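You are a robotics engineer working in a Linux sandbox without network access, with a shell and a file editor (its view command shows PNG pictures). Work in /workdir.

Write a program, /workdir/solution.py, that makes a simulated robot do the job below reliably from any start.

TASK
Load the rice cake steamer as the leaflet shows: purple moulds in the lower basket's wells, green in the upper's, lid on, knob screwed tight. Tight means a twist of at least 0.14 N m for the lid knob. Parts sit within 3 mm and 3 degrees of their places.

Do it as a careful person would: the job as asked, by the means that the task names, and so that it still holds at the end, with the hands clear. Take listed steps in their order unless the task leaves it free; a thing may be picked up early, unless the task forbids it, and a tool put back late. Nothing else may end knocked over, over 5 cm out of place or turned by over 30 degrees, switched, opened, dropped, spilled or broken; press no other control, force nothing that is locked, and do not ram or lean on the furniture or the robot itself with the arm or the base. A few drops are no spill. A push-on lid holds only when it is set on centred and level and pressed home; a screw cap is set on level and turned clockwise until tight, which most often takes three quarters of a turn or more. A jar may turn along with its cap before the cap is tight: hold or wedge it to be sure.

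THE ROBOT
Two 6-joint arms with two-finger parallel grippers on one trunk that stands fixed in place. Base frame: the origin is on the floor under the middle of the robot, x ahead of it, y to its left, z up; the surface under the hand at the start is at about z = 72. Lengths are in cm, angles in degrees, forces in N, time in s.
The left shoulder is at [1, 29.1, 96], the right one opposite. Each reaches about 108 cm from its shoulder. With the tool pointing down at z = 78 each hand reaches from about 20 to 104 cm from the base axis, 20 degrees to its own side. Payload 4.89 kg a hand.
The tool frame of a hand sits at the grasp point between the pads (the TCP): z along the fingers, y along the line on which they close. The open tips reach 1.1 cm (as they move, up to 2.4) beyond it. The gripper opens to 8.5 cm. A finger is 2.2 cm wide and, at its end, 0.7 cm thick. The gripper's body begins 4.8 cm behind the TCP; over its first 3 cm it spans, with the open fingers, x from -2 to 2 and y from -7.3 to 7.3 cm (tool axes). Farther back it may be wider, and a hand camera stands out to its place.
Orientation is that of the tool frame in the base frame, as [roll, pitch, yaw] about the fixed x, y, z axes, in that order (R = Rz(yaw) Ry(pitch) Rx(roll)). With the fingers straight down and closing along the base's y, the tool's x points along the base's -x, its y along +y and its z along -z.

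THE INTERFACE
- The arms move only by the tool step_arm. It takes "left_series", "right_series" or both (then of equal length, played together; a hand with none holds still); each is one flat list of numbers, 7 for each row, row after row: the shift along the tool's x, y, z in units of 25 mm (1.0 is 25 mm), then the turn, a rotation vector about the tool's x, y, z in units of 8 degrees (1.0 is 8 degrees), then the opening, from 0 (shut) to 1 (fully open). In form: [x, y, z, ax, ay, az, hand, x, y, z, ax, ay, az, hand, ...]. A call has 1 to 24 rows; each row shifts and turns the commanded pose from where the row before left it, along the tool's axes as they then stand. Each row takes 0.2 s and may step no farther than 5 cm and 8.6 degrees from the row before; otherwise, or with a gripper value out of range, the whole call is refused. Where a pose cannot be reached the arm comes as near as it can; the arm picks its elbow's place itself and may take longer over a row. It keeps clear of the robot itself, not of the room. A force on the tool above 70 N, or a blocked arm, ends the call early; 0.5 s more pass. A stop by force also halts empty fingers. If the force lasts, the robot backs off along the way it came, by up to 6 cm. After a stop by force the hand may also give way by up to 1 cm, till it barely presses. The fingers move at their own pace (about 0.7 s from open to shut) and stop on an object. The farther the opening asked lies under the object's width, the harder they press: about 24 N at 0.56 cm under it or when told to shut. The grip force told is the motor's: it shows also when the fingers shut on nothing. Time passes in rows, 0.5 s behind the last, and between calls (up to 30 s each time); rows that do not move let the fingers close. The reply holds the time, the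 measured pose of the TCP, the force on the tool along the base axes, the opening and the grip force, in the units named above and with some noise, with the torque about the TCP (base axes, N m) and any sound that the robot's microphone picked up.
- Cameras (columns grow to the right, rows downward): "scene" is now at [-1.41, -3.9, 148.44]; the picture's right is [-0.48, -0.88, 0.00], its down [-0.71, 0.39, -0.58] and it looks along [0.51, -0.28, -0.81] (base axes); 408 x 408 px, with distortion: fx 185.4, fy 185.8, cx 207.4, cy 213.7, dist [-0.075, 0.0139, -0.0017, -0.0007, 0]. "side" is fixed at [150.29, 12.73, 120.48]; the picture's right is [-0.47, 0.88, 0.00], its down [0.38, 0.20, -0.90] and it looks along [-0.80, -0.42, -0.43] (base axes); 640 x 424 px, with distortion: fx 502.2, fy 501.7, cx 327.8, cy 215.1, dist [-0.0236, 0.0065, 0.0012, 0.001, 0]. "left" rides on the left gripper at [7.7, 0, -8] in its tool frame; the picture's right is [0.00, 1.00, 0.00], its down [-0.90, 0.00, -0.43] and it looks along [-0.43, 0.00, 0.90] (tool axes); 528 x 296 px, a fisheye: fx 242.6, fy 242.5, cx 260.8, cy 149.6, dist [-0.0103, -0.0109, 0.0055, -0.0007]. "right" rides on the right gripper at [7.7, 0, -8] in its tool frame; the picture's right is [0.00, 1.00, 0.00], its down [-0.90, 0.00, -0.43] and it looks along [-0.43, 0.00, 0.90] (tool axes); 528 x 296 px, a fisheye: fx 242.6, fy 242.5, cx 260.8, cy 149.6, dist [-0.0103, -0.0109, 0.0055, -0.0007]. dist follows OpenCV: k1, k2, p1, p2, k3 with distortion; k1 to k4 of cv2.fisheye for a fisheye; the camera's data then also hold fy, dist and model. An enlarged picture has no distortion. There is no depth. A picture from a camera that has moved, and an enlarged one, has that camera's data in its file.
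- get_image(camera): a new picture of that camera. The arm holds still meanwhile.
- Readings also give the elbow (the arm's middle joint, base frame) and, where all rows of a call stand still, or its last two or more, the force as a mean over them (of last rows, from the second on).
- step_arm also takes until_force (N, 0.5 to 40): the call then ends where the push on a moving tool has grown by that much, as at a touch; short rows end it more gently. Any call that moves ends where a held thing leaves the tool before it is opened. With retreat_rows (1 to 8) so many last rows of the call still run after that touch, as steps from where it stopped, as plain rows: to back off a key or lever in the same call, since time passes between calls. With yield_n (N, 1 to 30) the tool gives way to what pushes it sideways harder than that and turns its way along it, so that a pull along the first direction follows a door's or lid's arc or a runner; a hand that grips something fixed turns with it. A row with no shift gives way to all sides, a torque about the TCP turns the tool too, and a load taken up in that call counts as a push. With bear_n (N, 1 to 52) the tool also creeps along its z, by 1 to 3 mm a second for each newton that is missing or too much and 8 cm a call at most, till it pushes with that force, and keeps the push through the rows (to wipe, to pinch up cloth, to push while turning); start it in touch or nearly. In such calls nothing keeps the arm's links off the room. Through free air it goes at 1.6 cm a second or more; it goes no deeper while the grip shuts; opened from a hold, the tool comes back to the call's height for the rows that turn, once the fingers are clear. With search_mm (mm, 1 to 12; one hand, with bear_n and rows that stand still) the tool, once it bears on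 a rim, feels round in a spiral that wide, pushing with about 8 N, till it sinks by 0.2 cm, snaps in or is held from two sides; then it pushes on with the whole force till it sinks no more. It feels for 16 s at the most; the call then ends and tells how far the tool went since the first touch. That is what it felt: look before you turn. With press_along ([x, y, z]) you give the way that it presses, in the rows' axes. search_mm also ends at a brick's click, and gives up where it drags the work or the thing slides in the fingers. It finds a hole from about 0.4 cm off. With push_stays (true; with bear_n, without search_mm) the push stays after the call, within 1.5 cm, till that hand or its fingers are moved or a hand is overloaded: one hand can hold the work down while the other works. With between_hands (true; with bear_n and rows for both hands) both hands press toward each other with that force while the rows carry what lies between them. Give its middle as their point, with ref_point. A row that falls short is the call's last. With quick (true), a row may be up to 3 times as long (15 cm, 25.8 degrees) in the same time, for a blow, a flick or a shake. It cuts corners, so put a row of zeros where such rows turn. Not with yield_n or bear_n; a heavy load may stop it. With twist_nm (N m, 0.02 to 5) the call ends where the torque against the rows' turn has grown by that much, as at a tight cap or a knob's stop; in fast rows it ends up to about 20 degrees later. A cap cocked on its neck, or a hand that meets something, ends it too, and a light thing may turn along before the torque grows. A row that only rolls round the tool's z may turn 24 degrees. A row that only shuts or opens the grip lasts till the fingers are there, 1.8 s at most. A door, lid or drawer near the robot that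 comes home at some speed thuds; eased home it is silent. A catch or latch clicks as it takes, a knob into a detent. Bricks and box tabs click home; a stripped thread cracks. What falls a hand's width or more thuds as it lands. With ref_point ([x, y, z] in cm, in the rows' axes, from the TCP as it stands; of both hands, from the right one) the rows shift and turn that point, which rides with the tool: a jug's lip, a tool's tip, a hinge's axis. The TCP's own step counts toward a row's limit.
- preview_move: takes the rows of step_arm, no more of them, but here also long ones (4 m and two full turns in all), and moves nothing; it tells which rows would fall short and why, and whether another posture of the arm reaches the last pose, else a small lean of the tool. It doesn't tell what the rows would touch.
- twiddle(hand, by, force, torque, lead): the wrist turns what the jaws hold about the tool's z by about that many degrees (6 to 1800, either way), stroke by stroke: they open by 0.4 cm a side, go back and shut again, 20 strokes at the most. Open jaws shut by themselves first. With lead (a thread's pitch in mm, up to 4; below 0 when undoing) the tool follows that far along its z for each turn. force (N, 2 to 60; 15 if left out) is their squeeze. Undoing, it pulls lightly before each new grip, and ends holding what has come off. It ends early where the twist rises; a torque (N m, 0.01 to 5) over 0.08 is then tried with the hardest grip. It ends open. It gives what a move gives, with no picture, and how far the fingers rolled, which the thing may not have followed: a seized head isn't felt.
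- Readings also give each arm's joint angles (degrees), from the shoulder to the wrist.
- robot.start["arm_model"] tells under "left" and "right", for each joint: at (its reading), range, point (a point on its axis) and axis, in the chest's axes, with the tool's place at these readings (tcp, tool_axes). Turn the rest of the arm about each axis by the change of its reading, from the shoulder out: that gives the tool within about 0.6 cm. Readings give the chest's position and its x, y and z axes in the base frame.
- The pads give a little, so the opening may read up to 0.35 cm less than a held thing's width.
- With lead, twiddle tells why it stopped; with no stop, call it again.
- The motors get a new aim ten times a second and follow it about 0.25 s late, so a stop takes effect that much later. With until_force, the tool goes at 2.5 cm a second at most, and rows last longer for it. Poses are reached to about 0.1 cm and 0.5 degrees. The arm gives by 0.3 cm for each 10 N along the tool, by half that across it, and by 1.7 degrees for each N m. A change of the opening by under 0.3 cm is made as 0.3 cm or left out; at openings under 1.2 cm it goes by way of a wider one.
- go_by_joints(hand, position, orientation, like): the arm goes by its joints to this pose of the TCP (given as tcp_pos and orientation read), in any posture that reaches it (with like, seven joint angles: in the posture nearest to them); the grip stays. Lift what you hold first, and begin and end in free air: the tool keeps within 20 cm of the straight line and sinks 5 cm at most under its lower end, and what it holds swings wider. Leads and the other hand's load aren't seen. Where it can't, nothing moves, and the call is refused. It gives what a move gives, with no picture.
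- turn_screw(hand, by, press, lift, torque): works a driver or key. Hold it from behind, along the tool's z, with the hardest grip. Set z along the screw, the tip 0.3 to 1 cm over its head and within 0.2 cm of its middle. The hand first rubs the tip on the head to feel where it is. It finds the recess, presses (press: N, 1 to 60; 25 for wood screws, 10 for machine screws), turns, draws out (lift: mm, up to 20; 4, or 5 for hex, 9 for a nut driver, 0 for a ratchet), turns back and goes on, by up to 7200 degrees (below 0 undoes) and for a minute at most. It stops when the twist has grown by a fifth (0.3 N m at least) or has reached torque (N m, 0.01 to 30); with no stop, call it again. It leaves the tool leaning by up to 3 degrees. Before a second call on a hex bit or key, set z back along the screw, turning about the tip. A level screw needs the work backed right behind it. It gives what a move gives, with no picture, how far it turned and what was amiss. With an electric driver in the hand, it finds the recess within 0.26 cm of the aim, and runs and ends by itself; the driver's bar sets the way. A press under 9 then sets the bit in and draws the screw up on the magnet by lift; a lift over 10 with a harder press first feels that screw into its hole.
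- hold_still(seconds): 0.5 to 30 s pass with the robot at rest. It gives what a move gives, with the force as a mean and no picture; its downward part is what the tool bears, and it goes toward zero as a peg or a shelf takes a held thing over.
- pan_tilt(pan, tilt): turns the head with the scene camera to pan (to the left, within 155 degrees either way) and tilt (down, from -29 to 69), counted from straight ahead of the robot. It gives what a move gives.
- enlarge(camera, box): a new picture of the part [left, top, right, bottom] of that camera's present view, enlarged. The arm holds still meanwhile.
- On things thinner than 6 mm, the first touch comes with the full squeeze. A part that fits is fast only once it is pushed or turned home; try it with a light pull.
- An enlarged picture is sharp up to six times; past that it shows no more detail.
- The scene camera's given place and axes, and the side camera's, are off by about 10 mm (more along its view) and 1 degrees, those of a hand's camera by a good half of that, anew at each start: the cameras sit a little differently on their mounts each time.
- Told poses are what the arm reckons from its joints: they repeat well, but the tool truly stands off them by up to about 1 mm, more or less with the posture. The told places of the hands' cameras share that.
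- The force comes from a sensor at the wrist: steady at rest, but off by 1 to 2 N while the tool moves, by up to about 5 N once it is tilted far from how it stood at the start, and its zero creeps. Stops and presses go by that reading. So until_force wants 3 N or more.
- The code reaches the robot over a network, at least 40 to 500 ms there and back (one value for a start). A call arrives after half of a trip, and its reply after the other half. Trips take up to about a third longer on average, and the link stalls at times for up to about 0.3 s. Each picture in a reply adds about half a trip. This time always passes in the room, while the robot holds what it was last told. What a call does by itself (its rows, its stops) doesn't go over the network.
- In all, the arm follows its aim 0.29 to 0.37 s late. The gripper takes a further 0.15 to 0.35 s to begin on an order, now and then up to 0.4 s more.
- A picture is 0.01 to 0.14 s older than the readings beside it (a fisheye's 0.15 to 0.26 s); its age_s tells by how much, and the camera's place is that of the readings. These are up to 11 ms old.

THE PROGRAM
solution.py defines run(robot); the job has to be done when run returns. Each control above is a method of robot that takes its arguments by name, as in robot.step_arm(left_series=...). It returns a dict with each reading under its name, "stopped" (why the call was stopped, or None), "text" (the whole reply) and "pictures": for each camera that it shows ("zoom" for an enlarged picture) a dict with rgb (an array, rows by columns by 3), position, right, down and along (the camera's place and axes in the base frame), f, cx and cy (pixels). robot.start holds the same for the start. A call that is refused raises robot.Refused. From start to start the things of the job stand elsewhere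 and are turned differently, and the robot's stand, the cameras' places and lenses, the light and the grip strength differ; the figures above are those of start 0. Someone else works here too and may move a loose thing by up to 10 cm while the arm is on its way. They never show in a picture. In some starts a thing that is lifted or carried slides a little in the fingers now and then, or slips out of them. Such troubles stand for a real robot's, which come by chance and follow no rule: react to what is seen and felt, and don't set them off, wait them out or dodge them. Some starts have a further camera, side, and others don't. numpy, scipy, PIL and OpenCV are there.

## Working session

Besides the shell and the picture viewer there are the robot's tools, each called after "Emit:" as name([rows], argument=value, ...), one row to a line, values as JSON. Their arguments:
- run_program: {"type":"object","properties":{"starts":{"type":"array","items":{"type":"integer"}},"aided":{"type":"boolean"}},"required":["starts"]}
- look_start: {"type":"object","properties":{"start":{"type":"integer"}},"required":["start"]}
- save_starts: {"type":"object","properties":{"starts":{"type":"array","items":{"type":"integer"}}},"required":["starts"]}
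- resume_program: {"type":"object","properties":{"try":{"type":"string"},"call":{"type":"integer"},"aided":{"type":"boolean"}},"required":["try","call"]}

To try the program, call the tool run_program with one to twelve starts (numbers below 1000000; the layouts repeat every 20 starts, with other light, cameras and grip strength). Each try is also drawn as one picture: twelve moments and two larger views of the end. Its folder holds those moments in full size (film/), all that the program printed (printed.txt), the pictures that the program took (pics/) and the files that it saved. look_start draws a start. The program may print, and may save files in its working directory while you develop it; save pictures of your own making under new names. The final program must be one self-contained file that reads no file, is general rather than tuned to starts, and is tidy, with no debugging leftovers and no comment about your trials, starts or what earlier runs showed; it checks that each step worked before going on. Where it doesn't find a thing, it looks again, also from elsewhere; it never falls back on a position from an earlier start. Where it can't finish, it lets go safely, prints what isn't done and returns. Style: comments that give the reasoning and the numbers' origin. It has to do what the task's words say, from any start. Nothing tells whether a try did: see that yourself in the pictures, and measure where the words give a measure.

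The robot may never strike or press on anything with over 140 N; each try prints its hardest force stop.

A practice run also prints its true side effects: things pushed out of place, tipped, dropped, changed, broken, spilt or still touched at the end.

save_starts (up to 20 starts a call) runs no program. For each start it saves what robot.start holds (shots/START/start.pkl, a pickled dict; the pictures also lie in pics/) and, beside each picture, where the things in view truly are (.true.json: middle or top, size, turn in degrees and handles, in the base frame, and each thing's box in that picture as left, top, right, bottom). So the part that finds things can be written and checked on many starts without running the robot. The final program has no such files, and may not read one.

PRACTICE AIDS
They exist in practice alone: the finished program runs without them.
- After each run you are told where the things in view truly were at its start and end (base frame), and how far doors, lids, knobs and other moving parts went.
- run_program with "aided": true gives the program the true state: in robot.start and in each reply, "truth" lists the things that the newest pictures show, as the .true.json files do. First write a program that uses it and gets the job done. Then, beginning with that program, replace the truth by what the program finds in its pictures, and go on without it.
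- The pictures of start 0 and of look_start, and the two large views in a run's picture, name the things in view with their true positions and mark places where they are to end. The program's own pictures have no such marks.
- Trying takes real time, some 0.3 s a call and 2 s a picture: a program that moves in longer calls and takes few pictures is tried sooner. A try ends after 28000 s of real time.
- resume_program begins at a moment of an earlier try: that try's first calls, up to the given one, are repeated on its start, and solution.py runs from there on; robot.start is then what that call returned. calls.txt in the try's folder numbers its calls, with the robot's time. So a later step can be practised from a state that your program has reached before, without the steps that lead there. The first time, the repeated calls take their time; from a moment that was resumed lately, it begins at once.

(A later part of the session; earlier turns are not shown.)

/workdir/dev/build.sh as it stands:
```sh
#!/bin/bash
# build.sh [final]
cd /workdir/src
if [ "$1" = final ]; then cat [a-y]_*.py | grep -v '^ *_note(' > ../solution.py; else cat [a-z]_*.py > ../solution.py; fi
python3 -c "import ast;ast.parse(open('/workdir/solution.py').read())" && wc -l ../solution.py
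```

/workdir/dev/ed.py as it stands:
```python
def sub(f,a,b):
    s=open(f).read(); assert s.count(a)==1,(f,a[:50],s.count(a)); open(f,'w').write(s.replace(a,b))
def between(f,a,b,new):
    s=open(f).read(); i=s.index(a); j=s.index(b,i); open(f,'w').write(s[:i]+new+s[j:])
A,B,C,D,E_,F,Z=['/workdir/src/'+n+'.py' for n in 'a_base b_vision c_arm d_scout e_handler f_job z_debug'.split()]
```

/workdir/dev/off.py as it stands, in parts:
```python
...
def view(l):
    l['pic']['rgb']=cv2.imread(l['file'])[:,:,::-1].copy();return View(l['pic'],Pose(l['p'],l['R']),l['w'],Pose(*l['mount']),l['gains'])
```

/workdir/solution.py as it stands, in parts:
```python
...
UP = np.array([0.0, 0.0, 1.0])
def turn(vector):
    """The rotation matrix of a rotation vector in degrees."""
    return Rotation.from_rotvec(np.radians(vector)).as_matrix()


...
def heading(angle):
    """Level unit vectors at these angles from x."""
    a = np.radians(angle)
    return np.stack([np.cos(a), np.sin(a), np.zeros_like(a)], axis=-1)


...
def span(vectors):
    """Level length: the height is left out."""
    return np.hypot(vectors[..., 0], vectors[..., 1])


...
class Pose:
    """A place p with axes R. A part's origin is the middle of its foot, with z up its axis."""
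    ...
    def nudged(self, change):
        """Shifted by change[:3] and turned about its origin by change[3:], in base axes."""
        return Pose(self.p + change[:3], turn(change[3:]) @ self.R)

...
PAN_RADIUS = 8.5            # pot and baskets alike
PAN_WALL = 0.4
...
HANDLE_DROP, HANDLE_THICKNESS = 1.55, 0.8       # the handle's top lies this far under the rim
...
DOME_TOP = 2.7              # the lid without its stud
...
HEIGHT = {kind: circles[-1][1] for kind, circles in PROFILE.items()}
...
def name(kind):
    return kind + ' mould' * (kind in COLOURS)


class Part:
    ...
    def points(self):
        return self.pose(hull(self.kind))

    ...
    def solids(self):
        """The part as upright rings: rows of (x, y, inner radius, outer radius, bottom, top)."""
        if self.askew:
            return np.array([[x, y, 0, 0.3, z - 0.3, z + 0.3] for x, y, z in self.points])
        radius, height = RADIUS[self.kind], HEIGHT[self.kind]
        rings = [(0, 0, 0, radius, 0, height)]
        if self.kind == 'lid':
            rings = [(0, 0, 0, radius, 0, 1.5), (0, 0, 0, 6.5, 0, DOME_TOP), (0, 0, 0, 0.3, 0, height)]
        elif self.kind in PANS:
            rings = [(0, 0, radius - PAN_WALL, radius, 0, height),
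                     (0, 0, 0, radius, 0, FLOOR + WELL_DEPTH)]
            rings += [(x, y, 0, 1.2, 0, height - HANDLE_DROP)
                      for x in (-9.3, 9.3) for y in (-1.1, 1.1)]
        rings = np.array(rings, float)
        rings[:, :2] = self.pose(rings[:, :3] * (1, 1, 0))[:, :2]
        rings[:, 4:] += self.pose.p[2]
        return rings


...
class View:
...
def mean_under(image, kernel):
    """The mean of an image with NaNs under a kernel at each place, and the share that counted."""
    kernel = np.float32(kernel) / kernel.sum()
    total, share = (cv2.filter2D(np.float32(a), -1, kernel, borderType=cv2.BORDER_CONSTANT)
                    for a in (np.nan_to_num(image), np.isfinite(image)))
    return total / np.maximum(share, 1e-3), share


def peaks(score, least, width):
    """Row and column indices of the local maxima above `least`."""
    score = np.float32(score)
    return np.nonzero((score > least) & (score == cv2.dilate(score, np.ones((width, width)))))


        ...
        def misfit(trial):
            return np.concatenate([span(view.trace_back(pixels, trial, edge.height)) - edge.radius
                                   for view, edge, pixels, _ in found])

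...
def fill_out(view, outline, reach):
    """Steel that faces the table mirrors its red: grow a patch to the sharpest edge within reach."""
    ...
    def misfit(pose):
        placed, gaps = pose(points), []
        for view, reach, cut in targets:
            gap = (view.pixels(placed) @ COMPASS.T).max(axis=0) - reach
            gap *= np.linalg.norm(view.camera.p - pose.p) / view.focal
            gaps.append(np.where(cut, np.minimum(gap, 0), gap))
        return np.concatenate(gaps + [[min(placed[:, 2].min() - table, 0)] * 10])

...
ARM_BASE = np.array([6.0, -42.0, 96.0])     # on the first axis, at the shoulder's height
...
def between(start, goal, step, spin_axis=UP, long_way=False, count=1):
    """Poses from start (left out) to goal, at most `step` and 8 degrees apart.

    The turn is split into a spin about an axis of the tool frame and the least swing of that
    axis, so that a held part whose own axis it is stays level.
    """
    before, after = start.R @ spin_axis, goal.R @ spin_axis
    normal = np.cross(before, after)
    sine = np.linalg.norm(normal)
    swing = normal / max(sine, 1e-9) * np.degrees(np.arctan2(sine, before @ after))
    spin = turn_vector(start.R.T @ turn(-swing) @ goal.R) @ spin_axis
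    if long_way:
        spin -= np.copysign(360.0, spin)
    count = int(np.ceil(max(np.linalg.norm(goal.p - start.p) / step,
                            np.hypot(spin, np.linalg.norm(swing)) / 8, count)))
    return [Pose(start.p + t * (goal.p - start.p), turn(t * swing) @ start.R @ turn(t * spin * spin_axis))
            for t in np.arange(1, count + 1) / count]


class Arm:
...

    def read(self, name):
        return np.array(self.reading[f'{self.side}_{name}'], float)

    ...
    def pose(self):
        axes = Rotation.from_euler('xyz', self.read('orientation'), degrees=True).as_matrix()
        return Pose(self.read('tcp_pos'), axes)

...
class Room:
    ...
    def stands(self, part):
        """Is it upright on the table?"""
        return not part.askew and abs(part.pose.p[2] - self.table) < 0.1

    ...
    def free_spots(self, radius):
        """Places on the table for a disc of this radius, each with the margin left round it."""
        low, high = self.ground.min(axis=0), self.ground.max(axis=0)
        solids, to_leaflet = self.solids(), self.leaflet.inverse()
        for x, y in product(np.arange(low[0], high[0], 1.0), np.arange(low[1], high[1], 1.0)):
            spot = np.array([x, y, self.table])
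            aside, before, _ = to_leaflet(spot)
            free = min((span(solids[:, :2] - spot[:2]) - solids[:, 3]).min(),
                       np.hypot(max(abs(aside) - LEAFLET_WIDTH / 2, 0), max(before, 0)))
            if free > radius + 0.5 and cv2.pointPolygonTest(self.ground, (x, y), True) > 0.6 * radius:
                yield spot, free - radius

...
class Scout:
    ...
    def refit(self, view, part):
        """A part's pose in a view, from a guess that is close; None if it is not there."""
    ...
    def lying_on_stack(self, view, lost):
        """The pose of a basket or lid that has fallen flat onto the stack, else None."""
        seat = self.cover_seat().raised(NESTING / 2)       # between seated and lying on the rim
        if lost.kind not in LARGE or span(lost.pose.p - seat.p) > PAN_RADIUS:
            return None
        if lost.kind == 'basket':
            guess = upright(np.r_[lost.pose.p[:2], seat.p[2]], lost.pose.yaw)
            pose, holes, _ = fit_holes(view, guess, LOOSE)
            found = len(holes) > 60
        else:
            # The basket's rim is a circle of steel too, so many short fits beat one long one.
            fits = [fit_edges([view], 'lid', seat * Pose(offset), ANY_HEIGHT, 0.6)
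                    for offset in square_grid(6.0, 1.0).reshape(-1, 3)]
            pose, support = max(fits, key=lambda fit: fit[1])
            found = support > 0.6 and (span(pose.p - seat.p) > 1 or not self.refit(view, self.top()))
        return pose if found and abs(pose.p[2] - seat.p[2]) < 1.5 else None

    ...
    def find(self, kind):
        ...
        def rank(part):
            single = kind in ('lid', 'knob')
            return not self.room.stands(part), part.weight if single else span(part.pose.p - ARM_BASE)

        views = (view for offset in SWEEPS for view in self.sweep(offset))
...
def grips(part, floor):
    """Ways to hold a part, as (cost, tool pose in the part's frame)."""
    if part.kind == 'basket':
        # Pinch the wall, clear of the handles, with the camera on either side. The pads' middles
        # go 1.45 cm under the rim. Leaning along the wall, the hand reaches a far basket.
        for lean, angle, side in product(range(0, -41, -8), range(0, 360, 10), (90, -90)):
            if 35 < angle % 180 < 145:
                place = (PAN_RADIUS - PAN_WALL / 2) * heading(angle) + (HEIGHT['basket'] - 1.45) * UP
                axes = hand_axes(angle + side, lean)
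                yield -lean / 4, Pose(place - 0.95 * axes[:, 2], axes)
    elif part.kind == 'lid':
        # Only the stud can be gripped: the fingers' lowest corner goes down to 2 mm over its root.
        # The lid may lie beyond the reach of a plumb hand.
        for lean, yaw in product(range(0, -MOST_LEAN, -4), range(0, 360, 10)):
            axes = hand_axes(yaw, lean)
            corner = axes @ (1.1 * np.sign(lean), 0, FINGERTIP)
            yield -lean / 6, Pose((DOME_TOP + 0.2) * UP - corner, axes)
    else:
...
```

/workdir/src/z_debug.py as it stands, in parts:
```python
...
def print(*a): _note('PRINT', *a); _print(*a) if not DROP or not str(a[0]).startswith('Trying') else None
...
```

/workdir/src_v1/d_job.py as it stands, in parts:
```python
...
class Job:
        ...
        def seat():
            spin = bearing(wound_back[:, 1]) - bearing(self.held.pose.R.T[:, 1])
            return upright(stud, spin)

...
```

```bash
cd /workdir; cat src/b_vision.py
```

```text
# ---------------------------------------------------------------------------------------------
# Pictures

CAMERA_PLACE = np.array([7.7, 0.0, -8.0])       # in the tool frame, from the robot's description
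LAMP_TINT = np.array([0.01, 0.0, -0.07])        # of steel and paper in warm light: log(rgb / g)


def hand_blocks(opening):
    """Hulls round the pads and links of both fingers, in the tool frame, 2 mm too large."""
    y = opening / 2
    tip = 2.55 if opening < 6 else 1.9      # the fingers draw back as they open wide
    knuckle = box_corners((-1.5, 1.5), (y + 0.2, y + 2.0), (tip - 3.7,))
    elbow = box_corners((-2.1, 2.1), (0.6 * y, 0.6 * y + 4.0), (tip - 7.0,))
    blocks = [box_corners((-1.3, 1.3), (y - 0.15, y + 0.95), (tip - 2.2, tip)),
              box_corners((-1.3, 1.3), (y - 0.15, y + 1.6), (tip - 4.1, tip - 1.9)),
              np.vstack([knuckle, elbow]),
              np.vstack([elbow, box_corners((-2.1, 2.1), (0.5, 5.0), (-8.0,))])]
    return blocks + [block * (1, -1, 1) for block in blocks]


def camera_pose(picture):
    axes = np.column_stack([picture['right'], picture['down'], picture['along']])
    return Pose(picture['position'], Rotation.from_matrix(axes).as_matrix())


def white_balance(rgb):
    """Gains that take out a camera's colour cast, from the nearly grey pixels of a picture."""
    pixels = cv2.GaussianBlur(rgb.astype(np.float32), (0, 0), 2).reshape(-1, 3)
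    pixels = pixels[(pixels.min(axis=1) > 40) & (pixels.max(axis=1) < 235)]
    tints, cast = np.log(pixels / pixels[:, 1:2]), LAMP_TINT
    for width in (0.25, 0.15, 0.08):
        near = np.abs(tints - cast).max(axis=1) < width
        if near.sum() > 500:
            cast = np.median(tints[near], axis=0)
    return np.float32(np.exp(LAMP_TINT - cast))


class View:
    """An enlarged (pinhole) picture of the hand camera, with the cues that the fits work on."""

    def __init__(self, picture, tool, opening, mount, gains):
        self.told, self.tool = camera_pose(picture), tool
        self.focal, self.centre = picture['f'], np.array([picture['cx'], picture['cy']])
        self.remount(mount)
        # The 6 grey levels added keep the grain of deep shadows out of the ratios.
        r, g, b = cv2.split(cv2.GaussianBlur(picture['rgb'] * gains, (0, 0), 0.7) + 6)
        red, light = np.log(2 * r / (g + b)), np.log((r + g + b) / 3)
        # Ratios hold in light and shade. The table has red = 0.5, and 0.35 where it shines; steel,
        # paper and black parts have 0.05.
        purple = (np.log(b / g) > 0.13) & (np.log(r / g) > 0.05) & (b > 0.8 * r)
        green = (np.log(g / b) > 0.2) & (np.log(g / r) > 0.03)
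        grey = (red < 0.26) & ~purple & ~green
        self.cues = {'light': light, 'red': red, 'is thing': grey | purple | green, 'is grey': grey,
                     'is purple': purple, 'is green': green, 'black': -red - 0.5 * light}
        # Edges are found on sums of the channels, which blur evenly to both sides. Each colour's
        # batter is paler than its mould, most of all in the channel that the mould swallows.
        edges = {'steel': (g + b) / 2 - 0.55 * r, 'purple': b - g, 'green': g - r,
                 'purple batter': g - 0.6 * b, 'green batter': r - 0.6 * g,
                 'purple wall': b - g - 0.6 * r, 'green wall': g - 1.6 * r}
        self.cues.update({name: cue / 60 for name, cue in edges.items()})
        self.cues = {name: np.float32(cue) for name, cue in self.cues.items()}
        self.hidden = np.zeros(r.shape, np.uint8)
        for block in hand_blocks(opening):
            self.hide(tool(block))
        self.fingers = self.hidden.copy()

    def remount(self, mount):
        """Apply the mount's error: a small pose in the tool frame that acts on the camera."""
        self.camera = self.tool * mount * self.tool.inverse() * self.told

    def hide(self, points, margin=0.0):
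        """Leave out of all fits what lies behind the hull of these points."""
        points = (points[:, None] + margin * np.vstack([np.eye(3), -np.eye(3)])).reshape(-1, 3)
        outline = cv2.convexHull(np.int32(np.clip(self.pixels(points), -1e4, 1e4)))
        cv2.fillConvexPoly(self.hidden, outline, 1)

    def clear_lid(self, lid):
        """Let a hidden lid pass for bare table, so that a knob on it shows by being darker."""
        shown = np.zeros_like(self.hidden)
        cv2.fillConvexPoly(shown, cv2.convexHull(np.int32(self.pixels(lid.points))), 1)
        shown = (shown > self.fingers)
        size = int(5 * self.focal / np.linalg.norm(self.camera.p - lid.middle))     # 5 cm
        light = np.where(shown, self.cues['light'], 0).astype(np.float32)
        darker = cv2.morphologyEx(light, cv2.MORPH_BLACKHAT, np.ones((size, size)))
        self.hidden[shown], self.cues['is grey'][shown] = 0, darker[shown] > 0.45

    def pixels(self, points):
        q = (points - self.camera.p) @ self.camera.R
        return self.focal * q[..., :2] / np.maximum(q[..., 2:], 0.1) + self.centre

    def trace_back(self, pixels, pose, height):
        """Where these pixels' rays meet the plane at a height in a pose's frame, in that frame."""
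        eye = pose.inverse() * self.camera
        rays = np.insert((pixels - self.centre) / self.focal, 2, 1.0, axis=-1) @ eye.R.T
        return eye.p + rays * (height - eye.p[2]) / rays[..., 2:]

    def sample(self, cue, points):
        """A cue at a 2-D array of points; NaN where they are hidden or out of the picture."""
        uv = self.pixels(points).astype(np.float32)
        values = cv2.remap(self.cues[cue], uv, None, cv2.INTER_LINEAR,
                           borderMode=cv2.BORDER_REPLICATE)
        values[cv2.remap(self.hidden, uv, None, cv2.INTER_NEAREST, borderValue=1) > 0] = np.nan
        return values


def square_grid(half, step, height=0.0):
    """Points on a level square about the origin; rows run along y and columns along x."""
    ticks = np.arange(-half, half + step / 2, step)
    x, y = np.meshgrid(ticks, ticks)
    return np.stack([x, y, np.full_like(x, height)], axis=-1)


def mean_under(image, kernel):
    """The mean of an image with NaNs under a kernel at each place, and the share that counted."""
    kernel = np.float32(kernel) / kernel.sum()
    total, share = (cv2.filter2D(np.float32(a), -1, kernel, borderType=cv2.BORDER_CONSTANT)
                    for a in (np.nan_to_num(image), np.isfinite(image)))
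    return total / np.maximum(share, 1e-3), share


def peaks(score, least, width):
    """Row and column indices of the local maxima above `least`."""
    score = np.float32(score)
    return np.nonzero((score > least) & (score == cv2.dilate(score, np.ones((width, width)))))


# The ways in which a fit may move a pose, as rows of (shift, turn) of a size to be expected.
ON_LEVEL = np.diag([5.0, 5.0, 0, 0, 0, 0])[:2]
ANY_HEIGHT = np.diag([5.0, 5.0, 5.0, 0, 0, 0])[:3]
LOOSE = np.diag([5.0, 5.0, 5.0, 20.0, 20.0, 0])[:5]
DOWNWARD = np.diag([0.02, 0.02, 1.0, 0, 0, 0])[:3]


def adjust(pose, misfit, freedom, noise):
    """The pose near this one at which misfit(pose) is least; outliers count for little."""
    # Outliers are those of the misfit alone: the pull back to the guess is split into 100 small
    # terms, each of which stays in the loss's square range.
    x = least_squares(lambda x: np.r_[misfit(pose.nudged(x @ freedom)) / noise, np.tile(x / 10, 100)],
                      np.zeros(len(freedom)), loss='cauchy', max_nfev=25).x
    return pose.nudged(x @ freedom)


def find_edge(view, edge, pose, reach):
    """Pixels of the sharpest step within `reach` of an edge, and how many places were tried."""
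    outward = heading(np.arange(0, 360, 5.0))
    points = edge.radius * outward + edge.height * UP
    sight = pose.inverse()(view.camera.p) - points
    shown = np.ones(len(points), bool)
    for side, circles in ((-1, edge.inside), (1, edge.outside)):
        for radius, height in circles:
            passing = span(points + sight * (height - edge.height) / sight[:, 2:])
            shown &= side * (passing - radius) > -0.01
    steps = np.linspace(-reach, reach, 41)
    # Over a wide reach, a highlight on steel would be a sharper step than the rim.
    cue = 'is grey' if edge.cue == 'steel' and reach > 0.6 else edge.cue
    profiles = view.sample(cue, pose(points[:, None] + outward[:, None] * steps[:, None]))
    shown &= np.isfinite(profiles).all(axis=1)
    profiles = edge.sign * profiles[shown]
    slope = gaussian_filter1d(profiles, 2.0, axis=1, order=1, mode='nearest')
    k = slope[:, 1:-1].argmax(axis=1) + 1
    before, at, after = (slope[np.arange(len(k)), k + i] for i in (-1, 0, 1))
    between = np.clip((after - before) / (2 * (2 * at - before - after) + 1e-9), -1, 1)
    found = points[shown] + outward[shown] * (steps[k] + between * reach / 20)[:, None]
    return view.pixels(pose(found[at > 0.005])), shown.sum()


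def fit_edges(views, kind, pose, freedom=ON_LEVEL, reach=0.7):
    """Fit a round part's edges in some views. Gives its pose and the share of edge that agrees."""
    pixel = max(np.linalg.norm(view.camera.p - pose.p) / view.focal for view in views)
    # The knob's lobes stand 0.07 cm off its mean circle.
    noise = max(0.5 * pixel, 0.06 if kind == 'knob' else 0.025)
    for window in np.geomspace(reach, max(0.17, 2.5 * pixel), 4):
        found = [(view, edge, *find_edge(view, edge, pose, window))
                 for view in views for edge in EDGES[kind]]

        def misfit(trial):
            return np.concatenate([span(view.trace_back(pixels, trial, edge.height)) - edge.radius
                                   for view, edge, pixels, _ in found])

        if len(misfit(pose)) < 15:
            return pose, 0.0
        pose = adjust(pose, misfit, freedom, max(noise, window / 6))
    # Less than half of a circle in view counts as disagreeing.
    tried = max(sum(entry[3] for entry in found), 36)
    return pose, np.sum(np.abs(misfit(pose)) < 2 * noise) / tried


def dark_dots(view, pose):
    """Pixels of the round dark dots of a steam hole's size (0.3 cm) about a basket's floor."""
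    step = 0.05
    grid = square_grid(10.0, step, FLOOR)
    patch = view.sample('light', pose(grid))
    shown = cv2.erode(np.uint8(np.isfinite(patch)), np.ones((11, 11))) > 0
    patch = np.nan_to_num(patch)
    dots = cv2.GaussianBlur(patch, (0, 0), 0.24 / step) - cv2.GaussianBlur(patch, (0, 0), 0.1 / step)
    at = peaks(dots * shown, 0.02, 9)
    dy, dx = np.gradient(dots)
    dyy, dxy, dxx = np.gradient(dy, axis=0)[at], np.gradient(dy, axis=1)[at], np.gradient(dx, axis=1)[at]
    det = dxx * dyy - dxy ** 2
    round_ones = det > 0.18 * (dxx + dyy) ** 2      # 0.25 for a circle, 0 along a line
    shift = np.column_stack([dxy * dy[at] - dyy * dx[at], dxy * dx[at] - dxx * dy[at], 0 * det])
    points = grid[at][round_ones] + step * shift[round_ones] / det[round_ones, None]
    return view.pixels(pose(points))


def lock_grid(dots):
    """The yaw, scale and shift that bring most steam holes onto these dots of the floor's plane.

    The dots' Fourier peaks give the scale, and the yaw up to the grid's 60 degrees. The five
    gaps at the wells break that symmetry, so a vote among the six yaws settles it.
    """
    yaws, scales = np.arange(0, 60, 1.0), np.arange(0.92, 1.08, 0.01)
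    phases = heading(yaws[:, None] + (30, 90, 150)) @ dots.T * 2 * np.pi / ROW_PITCH
    strength = np.array([np.abs(np.exp(1j * phases / s).sum(axis=-1)).sum(axis=-1) for s in scales])
    i, j = np.unravel_index(strength.argmax(), strength.shape)
    choices = []
    for yaw in yaws[j] + 60 * np.arange(6):
        shifts = (dots[:, None] - scales[i] * HOLES @ turn(yaw * UP).T).reshape(-1, 3)[:, :2]
        shifts = shifts[span(shifts) < 11.0]
        if len(shifts):     # where few holes show, the votes may tie: the smaller shift wins
            votes = cKDTree(shifts).query_ball_point(shifts, 0.2, return_length=True) - span(shifts)
            choices.append((votes.max(), yaw, shifts[votes.argmax()]))
    _, yaw, shift = max(choices, key=lambda choice: choice[0], default=(0, 0.0, np.zeros(2)))
    return yaw, scales[i], np.r_[shift, 0]


def fit_holes(view, pose, freedom=ON_LEVEL):
    """Fit a basket by its steam holes, from a pose within 10 cm and of any yaw.

    Gives the pose, the holes that were found (basket frame) and their pixels. Chance alone
    matches some 10 of them; a plain view shows over 100.
    """
    freedom = np.vstack([freedom, np.r_[0, 0, 0, 20 * UP]])
    tree = cKDTree(HOLES)
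    for _ in range(2):      # again, since the vote is surer once height and tilt are right
        pixels = dark_dots(view, pose)
        if len(pixels) < 20:
            return pose, HOLES[:0], pixels[:0]
        yaw, scale, shift = lock_grid(view.trace_back(pixels, pose, FLOOR))
        pose = pose * upright(shift, yaw)
        if freedom[:, 2].any():      # a grid that looks too large is nearer than was thought
            pose.p += (view.camera.p - pose(FLOOR * UP)) * (1 - 1 / scale)
        for gate in (0.3, 0.2, 0.1):
            gap, index = tree.query(view.trace_back(pixels, pose, FLOOR))
            holes, seen = HOLES[index[gap < gate]], pixels[gap < gate]
            if len(holes) < 10:
                return pose, holes, seen
            pose = adjust(pose, lambda trial: (view.trace_back(seen, trial, FLOOR) - holes).ravel(),
                          freedom, gate / 3)
    return pose, holes, seen


def fit_mount(sightings, basket):
    """Find the camera mount's error from one basket's holes, seen with the hand turned many ways.

    sightings holds (view, holes, pixels). Gives the mount, the basket's pose and the misfit of
    the worst view (cm).
    """
    # The mount is off by about 0.6 cm and 0.6 degrees; the table's height is known to 0.5 cm.
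    spread = np.array([0.6, 0.6, 0.6, 0.6, 0.6, 0.6, 5.0, 5.0, 0.5, 10.0])
    camera = Pose(CAMERA_PLACE)

    def unpack(x):
        x = x * spread
        mount = camera * Pose().nudged(x[:6]) * camera.inverse()
        return mount, upright(np.r_[basket.p[:2], TABLE_GUESS] + x[6:9], basket.yaw + x[9])

    def misfits(x):
        mount, pose = unpack(x)
        for view, _, _ in sightings:
            view.remount(mount)
        return [view.trace_back(pixels, pose, FLOOR) - holes for view, holes, pixels in sightings]

    # The holes of one view share the arm's own error (0.05 cm), so they count as about ten.
    x = least_squares(lambda x: np.concatenate([m.ravel() / 0.05 * (10 / len(m)) ** 0.5
                                                for m in misfits(x)] + [x]), np.zeros(10)).x
    return *unpack(x), max(np.median(span(m)) for m in misfits(x))


FAMILY = {kind: f'is {kind}' if kind in COLOURS else 'is grey' for kind in PROFILE}
COMPASS = heading(np.arange(0, 360, 15))[:, :2]


def find_patches(view, kind, distance):
    """Outlines (pixels) of the patches of a part's colour, at about this distance."""
    mask = np.uint8((view.cues[FAMILY[kind]] > 0) & (view.hidden == 0))
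    # Specks and slivers are dropped; gaps from highlights are closed.
    size = int(view.focal / distance * (1.0 if kind in LARGE else 0.35)) | 1
    kernel = cv2.getStructuringElement(cv2.MORPH_ELLIPSE, (size, size))
    mask = cv2.morphologyEx(cv2.morphologyEx(mask, cv2.MORPH_CLOSE, np.ones((3, 3))),
                            cv2.MORPH_OPEN, kernel)
    return [line[:, 0] for line in cv2.findContours(mask, cv2.RETR_EXTERNAL, cv2.CHAIN_APPROX_NONE)[0]]


def fits_size(view, outline, kind, middle):
    """Could this patch be a part at that place? Of steel on edge, only a sliver may show."""
    across = 2 * RADIUS[kind] * view.focal / view.camera.inverse()(middle)[2]
    short, long = sorted(np.array(cv2.minAreaRect(outline)[1]) / across)
    area = cv2.contourArea(outline) / (np.pi / 4 * across ** 2)
    return 0.06 < area < 2.5 if kind in LARGE else area > 0.25 and short > 0.4 and long < 1.6


def fill_out(view, outline, reach):
    """Steel that faces the table mirrors its red: grow a patch to the sharpest edge within reach."""
    patch = cv2.fillPoly(np.zeros_like(view.hidden), [outline], 1)
    outside = (cv2.distanceTransform(1 - patch, cv2.DIST_L2, 3) > reach) | (view.hidden > 0)
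    seeds = np.int32(np.where(outside, 1, 2 * cv2.erode(patch, np.ones((3, 3)))))
    red = np.uint8(300 * np.clip(cv2.GaussianBlur(view.cues['red'], (0, 0), 1.0), 0.1, 0.85))
    grown = np.uint8(cv2.watershed(cv2.merge([red] * 3), seeds) == 2) | patch
    return max(cv2.findContours(grown, cv2.RETR_EXTERNAL, cv2.CHAIN_APPROX_NONE)[0], key=len)[:, 0]


def unclear(view, kind):
    """Where a part may reach without showing. The knob's sides pass for the table in deep shade."""
    light = view.cues['light']
    return (view.hidden > 0) | (light < np.median(light) - 0.7) & (kind == 'knob')


def fit_outlines(sightings, kind, middle, table):
    """Poses of a part, any way up, that suit its outlines: (misfit, pose), the best first.

    What is compared is how far outline and model reach in each of 24 directions of the picture.
    Where an outline ends at something unclear, the model may reach farther.
    """
    points, targets = hull(kind), []
    points = points[span(points) > 0.5]     # the lid's stud is too thin to show
    for view, outline in sightings:
        if kind in LARGE:
            outline = fill_out(view, outline, 6 * view.focal / np.linalg.norm(view.camera.p - middle))
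        reach = outline @ COMPASS.T
        beyond = np.int32(outline[reach.argmax(axis=0)] + 4 * COMPASS) + 5
        cut = np.pad(unclear(view, kind), 5, constant_values=True)[beyond[:, 1], beyond[:, 0]]
        targets.append((view, reach.max(axis=0), cut))

    def misfit(pose):
        placed, gaps = pose(points), []
        for view, reach, cut in targets:
            gap = (view.pixels(placed) @ COMPASS.T).max(axis=0) - reach
            gap *= np.linalg.norm(view.camera.p - pose.p) / view.focal
            gaps.append(np.where(cut, np.minimum(gap, 0), gap))
        return np.concatenate(gaps + [[min(placed[:, 2].min() - table, 0)] * 10])

    freedom = np.diag([10.0, 10.0, 10.0, 90.0, 90.0, 90.0])
    noise = RADIUS[kind] / 25
    tilt = 30 if kind in LARGE else 80
    fits = []
    for tip in (0 * UP, (180, 0, 0), *(tilt * heading(np.arange(0, 360, 60)))):
        for yaw in (0, 60, 120) if kind in PANS else (0,):
            axes = turn(tip) @ turn(yaw * UP)
            pose = Pose(middle - axes[:, 2] * HEIGHT[kind] / 2, axes)
            for coarse in (8, 1):
                pose = adjust(pose, misfit, freedom, coarse * noise)
            fits.append((np.mean(np.minimum(np.abs(misfit(pose)) / noise, 4)), pose))
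    return sorted(fits, key=lambda fit: fit[0])


def knob_mismatch(view, outline, pose):
    """The area in which a patch and the knob's silhouette differ, as a share of the patch's."""
    patch = cv2.fillPoly(np.zeros_like(view.hidden), [outline], 1) > 0
    circles = np.int32(view.pixels(pose(hull('knob')))).reshape(len(PROFILE['knob']), -1, 2)
    shape = np.zeros_like(view.hidden)
    for pair in zip(circles, circles[1:]):
        cv2.fillConvexPoly(shape, cv2.convexHull(np.vstack(pair)), 1)
    bare = ~unclear(view, 'knob') & (view.cues['is grey'] == 0)
    return np.where(shape > 0, bare, patch).sum() / patch.sum()


def fit_stray(sightings, kind, middle, table):
    """The pose of a part that has fallen or been moved, from (view, outline)s; None if none fits.

    Where its top shows, edges or steam holes are surer than outlines, which lack the faces that
    look down and so take on the table's colour.
    """
    views = [view for view, _ in sightings]
    # The knob is nearly round every way, and only its waist tells how it lies. On the lid's dome
    # its mirror image spoils the outline, but there it can only have stayed by standing.
    if kind == 'knob' and middle[2] < table + HEIGHT['pot']:
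        fits = [(np.mean([knob_mismatch(*sighting, pose) for sighting in sightings]), pose)
                for _, pose in fit_outlines(sightings, kind, middle, table)]
        mismatch, pose = min(fits, key=lambda fit: fit[0])
        _note('  knob outlines', [(round(m, 2), round(p.tilt)) for m, p in fits[:6]])
        return pose if mismatch < 0.22 else None

    def refine(guess):
        if kind == 'basket':
            fits = [fit_holes(view, guess, LOOSE) for view in views]
            pose, holes, _ = max(fits, key=lambda fit: len(fit[1]))
            support = len(holes) / 80
        else:
            pose, support = fit_edges(views, kind, guess, LOOSE, 2.0 if kind == 'lid' else 0.9)
        _note('  refine', kind, guess.p, round(guess.tilt), '->', pose.p, round(pose.tilt, 1), round(support, 2))
        return pose if support > 0.6 and pose(hull(kind))[:, 2].min() > table - 0.8 else None

    pose = refine(Pose(middle - HEIGHT[kind] / 2 * UP))
    if pose:
        return pose
    fits = fit_outlines(sightings, kind, middle, table)
    _note('  outlines', [(round(m, 2), round(p.tilt)) for m, p in fits[:6]])
    for guess in [pose for _, pose in fits if pose.tilt < 70][:3]:
        pose = refine(guess)
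        if pose:
            return pose
    misfit, pose = fits[0]
    return pose if misfit < 1.5 else None


def handle_yaw(views, pot):
    """The yaw of the line through a pot's handles (within 180 degrees), or None.

    A point belongs to a handle if no view shows the table behind it, at the height of the
    handle's top or of its underside. That carves out the handle's true width from any side.
    """
    angles = np.arange(0, 360, 0.25)
    top = HEIGHT['pot'] - HANDLE_DROP
    rings = np.array([[pot.p + radius * heading(angles) + height * UP for radius in (9.7, 9.85, 10.0)]
                      for height in (top - 0.1, top - HANDLE_THICKNESS + 0.1)])
    grey = np.array([view.sample('is grey', ring).mean(axis=0) for view in views for ring in rings])
    solid = np.fmin.reduce(grey, axis=0)
    half = np.degrees(np.arcsin(HANDLE_WIDTH / 2 / 9.85))
    off = np.abs(wrap(2 * (angles[:720, None] - angles))) / 2
    pattern = np.where(off < half, 1.0, np.where(off < 2 * half, -1.0, 0.0))
    score = pattern @ np.nan_to_num(solid - 0.5) / np.abs(pattern).sum(axis=1) * 2
    best = angles[score.argmax()]
    if score.max() < 0.6:
        return None
    near = score > score.max() - 0.03       # the middle of the peak, which is flat on top
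    return best + np.mean(wrap(2 * (angles[:720][near] - best))) / 2


def ground_grid(view, height, step):
    """A level grid at a height, over what a view shows well: out to 50 degrees from plumb."""
    drop = view.camera.p[2] - height
    return square_grid(round(1.2 * drop), step) + np.r_[view.camera.p[:2], height]


def round_spots(view, cue, height, radius, moat, step, least):
    """Middles of the discs of a cue at a height, around which the cue is absent over `moat`."""
    grid = ground_grid(view, height, step)
    image = view.sample(cue, grid)
    distance = span(square_grid(np.ceil(moat[1] / step) * step, step))
    inner, inner_shown = mean_under(image, (distance < radius) & (distance > 0.6 * radius - 1))
    outer, outer_shown = mean_under(image, (distance > moat[0]) & (distance < moat[1]))
    score = (inner - outer) * (inner_shown > 0.7) * (outer_shown > 0.6) * (inner > 0.8)
    spots = []
    at = peaks(cv2.GaussianBlur(score, (0, 0), 1.5), least, 5)
    for spot in grid[at][np.argsort(-score[at])]:
        if all(span(spot - other) > 1.5 * radius for other in spots):
            spots.append(spot)
    return spots


def find_discs(view, rim_height):
    """Middles of the rims of pans or lids at about this height, each with its edge's support."""
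    found = []
    rim = EDGES['pot'][0].height * UP
    for spot in round_spots(view, 'is thing', rim_height, 8.3, (8.8, 9.6), 0.3, 0.4):
        pose, support = fit_edges([view], 'pot', Pose(spot - rim), ANY_HEIGHT, 1.2)
        if support > 0.6 and abs(pose(rim)[2] - rim_height) < 2.0:
            found.append((pose(rim), support))
    return found


def detect(view, table):
    """All the upright parts that a view shows on the table. Plumb sightings weigh most."""
    found = []

    def keep(kind, place, support, yaw=0.0):
        slant = span(place - view.camera.p) / (view.camera.p[2] - table)
        found.append(Part(kind, upright(np.r_[place[:2], table], yaw), support / (1 + slant ** 2)))

    # How near its rim looks tells the flat lid from a pan; steam holes tell a basket from the pot.
    for place, support in find_discs(view, table + EDGES['lid'][0].height):
        keep('lid', place, support)
    for place, support in find_discs(view, table + 5.0):
        basket, holes, _ = fit_holes(view, Pose(place - EDGES['basket'][0].height * UP), ANY_HEIGHT)
        if len(holes) >= 30:
            keep('basket', basket.p, support + len(holes) / 100, basket.yaw)
        else:
            keep('pot', place, support)
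    # A mould or the knob is a spot of its colour and size with none of that colour around it.
    for kind, cue in (('purple', 'is purple'), ('green', 'is green'), ('knob', 'is grey')):
        radius, height = RADIUS[kind], HEIGHT[kind] - 0.4
        moat = (radius + 0.5, radius + 1.2)
        for spot in round_spots(view, cue, table + height, radius - 0.3, moat, 0.2, 0.7):
            pose, support = fit_edges([view], kind, Pose(spot - height * UP))
            if support > (0.6 if kind == 'knob' else 0.3):
                keep(kind, pose.p, support)
    return found


def find_leaflet(views, pot):
    """The middle of the leaflet's foot edge, with x along it and y toward the pot; or None.

    On the table's plane, that edge is where the table gives way to paper in every view, over
    just the leaflet's width. It faces the pot.
    """
    step = 0.4
    along, across = np.moveaxis(square_grid(24.0, step)[..., :2], -1, 0)
    front = (np.abs(along) < LEAFLET_WIDTH / 2) & (across > 0.3) & (across < 2.0)
    sheet = (np.abs(along) < LEAFLET_WIDTH / 2) & (across < -0.3) & (across > -3.0)
    ends = (np.abs(along) > LEAFLET_WIDTH / 2 + 0.5) & (np.abs(across + 0.7) < 1.0)
    grid = square_grid(56.0, step)
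    paper = np.fmin.reduce([view.sample('is grey', grid + pot.p) for view in views], axis=0)
    paper[span(grid) < PAN_RADIUS + 1] = np.nan
    middle = (len(grid) - 1) / 2
    best, best_score = None, 0.6
    for yaw in np.arange(0, 360, 2.0):
        spin = cv2.getRotationMatrix2D((middle, middle), yaw, 1.0)
        image = cv2.warpAffine(paper, spin, paper.shape, flags=cv2.INTER_NEAREST, borderValue=np.nan)
        (inner, shown), (before, _), (beside, _) = (mean_under(image, k) for k in (sheet, front, ends))
        score = (inner * shown - before - 0.3 * beside) * (grid[..., 1] < 0) * (span(grid) < 30)
        if score.max() > best_score:
            best_score = score.max()
            best = upright(pot.p, yaw) * Pose(grid.reshape(-1, 3)[score.argmax()])
    return best
```

```bash
cd /workdir/dev; cp -r ../src ../src_v3_backup; cat > e53.py <<'E'
from ed import *
sub(A,"""            rings = [(0, 0, 0, radius, 0, 1.5), (0, 0, 0, 6.5, 0, DOME_TOP), (0, 0, 0, 0.3, 0, height)]
""","""            rings = [(0, 0, 0, radius, 0, 1.5), (0, 0, 0, 6.5, 0, DOME_TOP),
                     (0, 0, 0, 0.3, 0, height)]
""")
sub(B,"""        self.cues.update({name: cue / 60 for name, cue in edges.items()})
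        self.cues = {name: np.float32(cue) for name, cue in self.cues.items()}
""","""        self.cues.update({key: cue / 60 for key, cue in edges.items()})
        self.cues = {key: np.float32(cue) for key, cue in self.cues.items()}
""")
sub(B,"shown = (shown > self.fingers)","shown = shown > self.fingers")
sub(B,"""ON_LEVEL = np.diag([5.0, 5.0, 0, 0, 0, 0])[:2]
ANY_HEIGHT = np.diag([5.0, 5.0, 5.0, 0, 0, 0])[:3]
LOOSE = np.diag([5.0, 5.0, 5.0, 20.0, 20.0, 0])[:5]
DOWNWARD = np.diag([0.02, 0.02, 1.0, 0, 0, 0])[:3]
""","""ON_LEVEL = np.diag([5.0, 5.0, 0, 0, 0, 0])[:2]          # upright, at a known height
ANY_HEIGHT = np.diag([5.0, 5.0, 5.0, 0, 0, 0])[:3]      # upright
LOOSE = np.diag([5.0, 5.0, 5.0, 20.0, 20.0, 0])[:5]     # tilted, too
DOWNWARD = np.diag([0.02, 0.02, 1.0, 0, 0, 0])[:3]      # upright, and only its height in doubt
""")
sub(B,"""    # Outliers are those of the misfit alone: the pull back to the guess is split into 100 small
    # terms, each of which stays in the loss's square range.
    x = least_squares(lambda x: np.r_[misfit(pose.nudged(x @ freedom)) / noise, np.tile(x / 10, 100)],
                      np.zeros(len(freedom)), loss='cauchy', max_nfev=25).x
    return pose.nudged(x @ freedom)
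""","""    def terms(x):
        # Outliers are those of the misfit alone: the pull back to the guess is split into 100
        # small terms, each of which stays in the loss's square range.
        return np.r_[misfit(pose.nudged(x @ freedom)) / noise, np.tile(x / 10, 100)]

    x = least_squares(terms, np.zeros(len(freedom)), loss='cauchy', max_nfev=25).x
    return pose.nudged(x @ freedom)
""")
sub(B,"""    between = np.clip((after - before) / (2 * (2 * at - before - after) + 1e-9), -1, 1)
    found = points[shown] + outward[shown] * (steps[k] + between * reach / 20)[:, None]
""","""    fraction = np.clip((after - before) / (2 * (2 * at - before - after) + 1e-9), -1, 1)
    found = points[shown] + outward[shown] * (steps[k] + fraction * reach / 20)[:, None]
""")
sub(B,"""    dots = cv2.GaussianBlur(patch, (0, 0), 0.24 / step) - cv2.GaussianBlur(patch, (0, 0), 0.1 / step)
    at = peaks(dots * shown, 0.02, 9)
    dy, dx = np.gradient(dots)
    dyy, dxy, dxx = np.gradient(dy, axis=0)[at], np.gradient(dy, axis=1)[at], np.gradient(dx, axis=1)[at]
""","""    around, within = (cv2.GaussianBlur(patch, (0, 0), blur / step) for blur in (0.24, 0.1))
    at = peaks((around - within) * shown, 0.02, 9)
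    # One Newton step takes each peak to a fraction of the grid's step.
    dy, dx = np.gradient(around - within)
    dyy, dxy, dxx = (np.gradient(slope, axis=k)[at] for slope, k in ((dy, 0), (dy, 1), (dx, 1)))
""")
sub(B,"""    return [line[:, 0] for line in cv2.findContours(mask, cv2.RETR_EXTERNAL, cv2.CHAIN_APPROX_NONE)[0]]
""","""    return outlines(mask)
""")
sub(B,"""def find_patches(view, kind, distance):
""","""def outlines(mask):
    lines, _ = cv2.findContours(mask, cv2.RETR_EXTERNAL, cv2.CHAIN_APPROX_NONE)
    return [line[:, 0] for line in lines]


def find_patches(view, kind, distance):
""")
sub(B,"""    \"\"\"Steel that faces the table mirrors its red: grow a patch to the sharpest edge within reach.\"\"\"""",
"""    \"\"\"Steel that faces the table mirrors its red: grow a patch to the sharpest edge in reach.\"\"\"""")
sub(B,"""    return max(cv2.findContours(grown, cv2.RETR_EXTERNAL, cv2.CHAIN_APPROX_NONE)[0], key=len)[:, 0]
""","""    return max(outlines(grown), key=len)
""")
sub(B,"""    \"\"\"Where a part may reach without showing. The knob's sides pass for the table in deep shade.\"\"\"""",
"""    \"\"\"Where a part may reach without showing. In deep shade, the knob passes for the table.\"\"\"""")
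sub(B,"""            outline = fill_out(view, outline, 6 * view.focal / np.linalg.norm(view.camera.p - middle))
""","""            pixels_per_cm = view.focal / np.linalg.norm(view.camera.p - middle)
            outline = fill_out(view, outline, 6 * pixels_per_cm)
""")
sub(B,"""    rings = np.array([[pot.p + radius * heading(angles) + height * UP for radius in (9.7, 9.85, 10.0)]
                      for height in (top - 0.1, top - HANDLE_THICKNESS + 0.1)])
""","""    circles = pot.p + np.multiply.outer((9.7, 9.85, 10.0), heading(angles))
    rings = [circles + height * UP for height in (top - 0.1, top - HANDLE_THICKNESS + 0.1)]
""")
sub(B,"""        image = cv2.warpAffine(paper, spin, paper.shape, flags=cv2.INTER_NEAREST, borderValue=np.nan)
        (inner, shown), (before, _), (beside, _) = (mean_under(image, k) for k in (sheet, front, ends))
""","""        image = cv2.warpAffine(paper, spin, paper.shape, flags=cv2.INTER_NEAREST,
                               borderValue=np.nan)
        inner, shown = mean_under(image, sheet)
        before, beside = mean_under(image, front)[0], mean_under(image, ends)[0]
""")
sub(C,"""    return [Pose(start.p + t * (goal.p - start.p), turn(t * swing) @ start.R @ turn(t * spin * spin_axis))
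            for t in""","""    return [Pose(start.p + t * (goal.p - start.p),
                 turn(t * swing) @ start.R @ turn(t * spin * spin_axis))
            for t in""")
sub(C,"""            if free > radius + 0.5 and cv2.pointPolygonTest(self.ground, (x, y), True) > 0.6 * radius:
""","""            inside = cv2.pointPolygonTest(self.ground, (x, y), True)
            if free > radius + 0.5 and inside > 0.6 * radius:
""")
sub(D,"""            found = support > 0.6 and (span(pose.p - seat.p) > 1 or not self.refit(view, self.top()))
""","""            off_centre = span(pose.p - seat.p) > 1
            found = support > 0.6 and (off_centre or not self.refit(view, self.top()))
""")
sub(D,"""            single = kind in ('lid', 'knob')
            return not self.room.stands(part), part.weight if single else span(part.pose.p - ARM_BASE)
""","""            merit = part.weight if kind in ('lid', 'knob') else span(part.pose.p - ARM_BASE)
            return not self.room.stands(part), merit
""")
sub(E_,"""                place = (PAN_RADIUS - PAN_WALL / 2) * heading(angle) + (HEIGHT['basket'] - 1.45) * UP
""","""                place = (PAN_RADIUS - PAN_WALL / 2) * heading(angle)
                place[2] = HEIGHT['basket'] - 1.45
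""")
E
python3 e53.py; ./build.sh final; awk 'length>100 {print FILENAME": "FNR": "length}' ../solution.py; cat > lint.py <<'E'
import ast,sys,builtins,collections
src=open('/workdir/solution.py').read();T=ast.parse(src)
loads=collections.Counter(n.id for n in ast.walk(T) if isinstance(n,ast.Name) and isinstance(n.ctx,ast.Load))
attrs=collections.Counter(n.attr for n in ast.walk(T) if isinstance(n,ast.Attribute) and isinstance(n.ctx,ast.Load))
top=set()
for n in T.body:
    if isinstance(n,(ast.FunctionDef,ast.ClassDef)): top.add(n.name)
    elif isinstance(n,ast.Assign): top|={x.id for t in n.targets for x in ast.walk(t) if isinstance(x,ast.Name)}
    elif isinstance(n,(ast.Import,ast.ImportFrom)): top|={(a.asname or a.name) for a in n.names}
print('unused top',[x for x in top if not loads[x]])
for c in T.body:
    if isinstance(c,ast.ClassDef):
        print(c.name,'unused methods',[f.name for f in c.body if isinstance(f,ast.FunctionDef) and not f.name.startswith('__') and not attrs[f.name]])
print('unread attrs',{n.attr for n in ast.walk(T) if isinstance(n,ast.Attribute) and isinstance(n.ctx,ast.Store) and not attrs[n.attr]})
for f in ast.walk(T):
    if isinstance(f,ast.FunctionDef):
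        st={n.id for n in ast.walk(f) if isinstance(n,ast.Name) and isinstance(n.ctx,ast.Store)}|{a.arg for n in ast.walk(f) if isinstance(n,ast.arguments) for a in n.args+n.kwonlyargs+[x for x in (n.vararg,n.kwarg) if x]}|{n.name for n in ast.walk(f) if isinstance(n,(ast.FunctionDef,ast.ExceptHandler)) and n is not f}
        ld={n.id for n in ast.walk(f) if isinstance(n,ast.Name) and isinstance(n.ctx,ast.Load)}
        u=st-ld-{'_','self',None};sh=st&top
        if u or sh: print(f.name,'unused',u,'shadows',sh)
allst={n.id for n in ast.walk(T) if isinstance(n,ast.Name) and isinstance(n.ctx,ast.Store)}|{a.arg for a in ast.walk(T) if isinstance(a,ast.arg)}|{n.name for n in ast.walk(T) if isinstance(n,(ast.FunctionDef,ast.ExceptHandler))}
print('undefined',set(loads)-allst-top-set(dir(builtins)))
E
python3 lint.py
```

```text
2037 ../solution.py
unused top ['run']
Trouble unused methods []
Failure unused methods []
Pose unused methods []
Part unused methods []
View unused methods []
Arm unused methods []
Room unused methods []
Scout unused methods []
Handler unused methods []
Job unused methods []
unread attrs set()
read unused set() shadows {'name'}
undefined set()
```

```bash
cd /workdir/dev; cat > e54.py <<'E'
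from ed import *
sub(C,"""    def read(self, name):
        return np.array(self.reading[f'{self.side}_{name}'], float)""","""    def read(self, key):
        return np.array(self.reading[f'{self.side}_{key}'], float)""")
E
python3 e54.py; ./build.sh final; python3 lint.py | tail -3; grep -n -i -E "trial|start [0-9]|debug|earlier run|pickle|open\(" ../solution.py; md5sum ../solution.py
```

```text
2037 ../solution.py
Job unused methods []
unread attrs set()
undefined set()
418:        def misfit(trial):
419:            return np.concatenate([span(view.trace_back(pixels, trial, edge.height)) - edge.radius
491:            pose = adjust(pose, lambda trial: (view.trace_back(seen, trial, FLOOR) - holes).ravel(),
84332819b13ffa03812cb5934e995d72  ../solution.py
```

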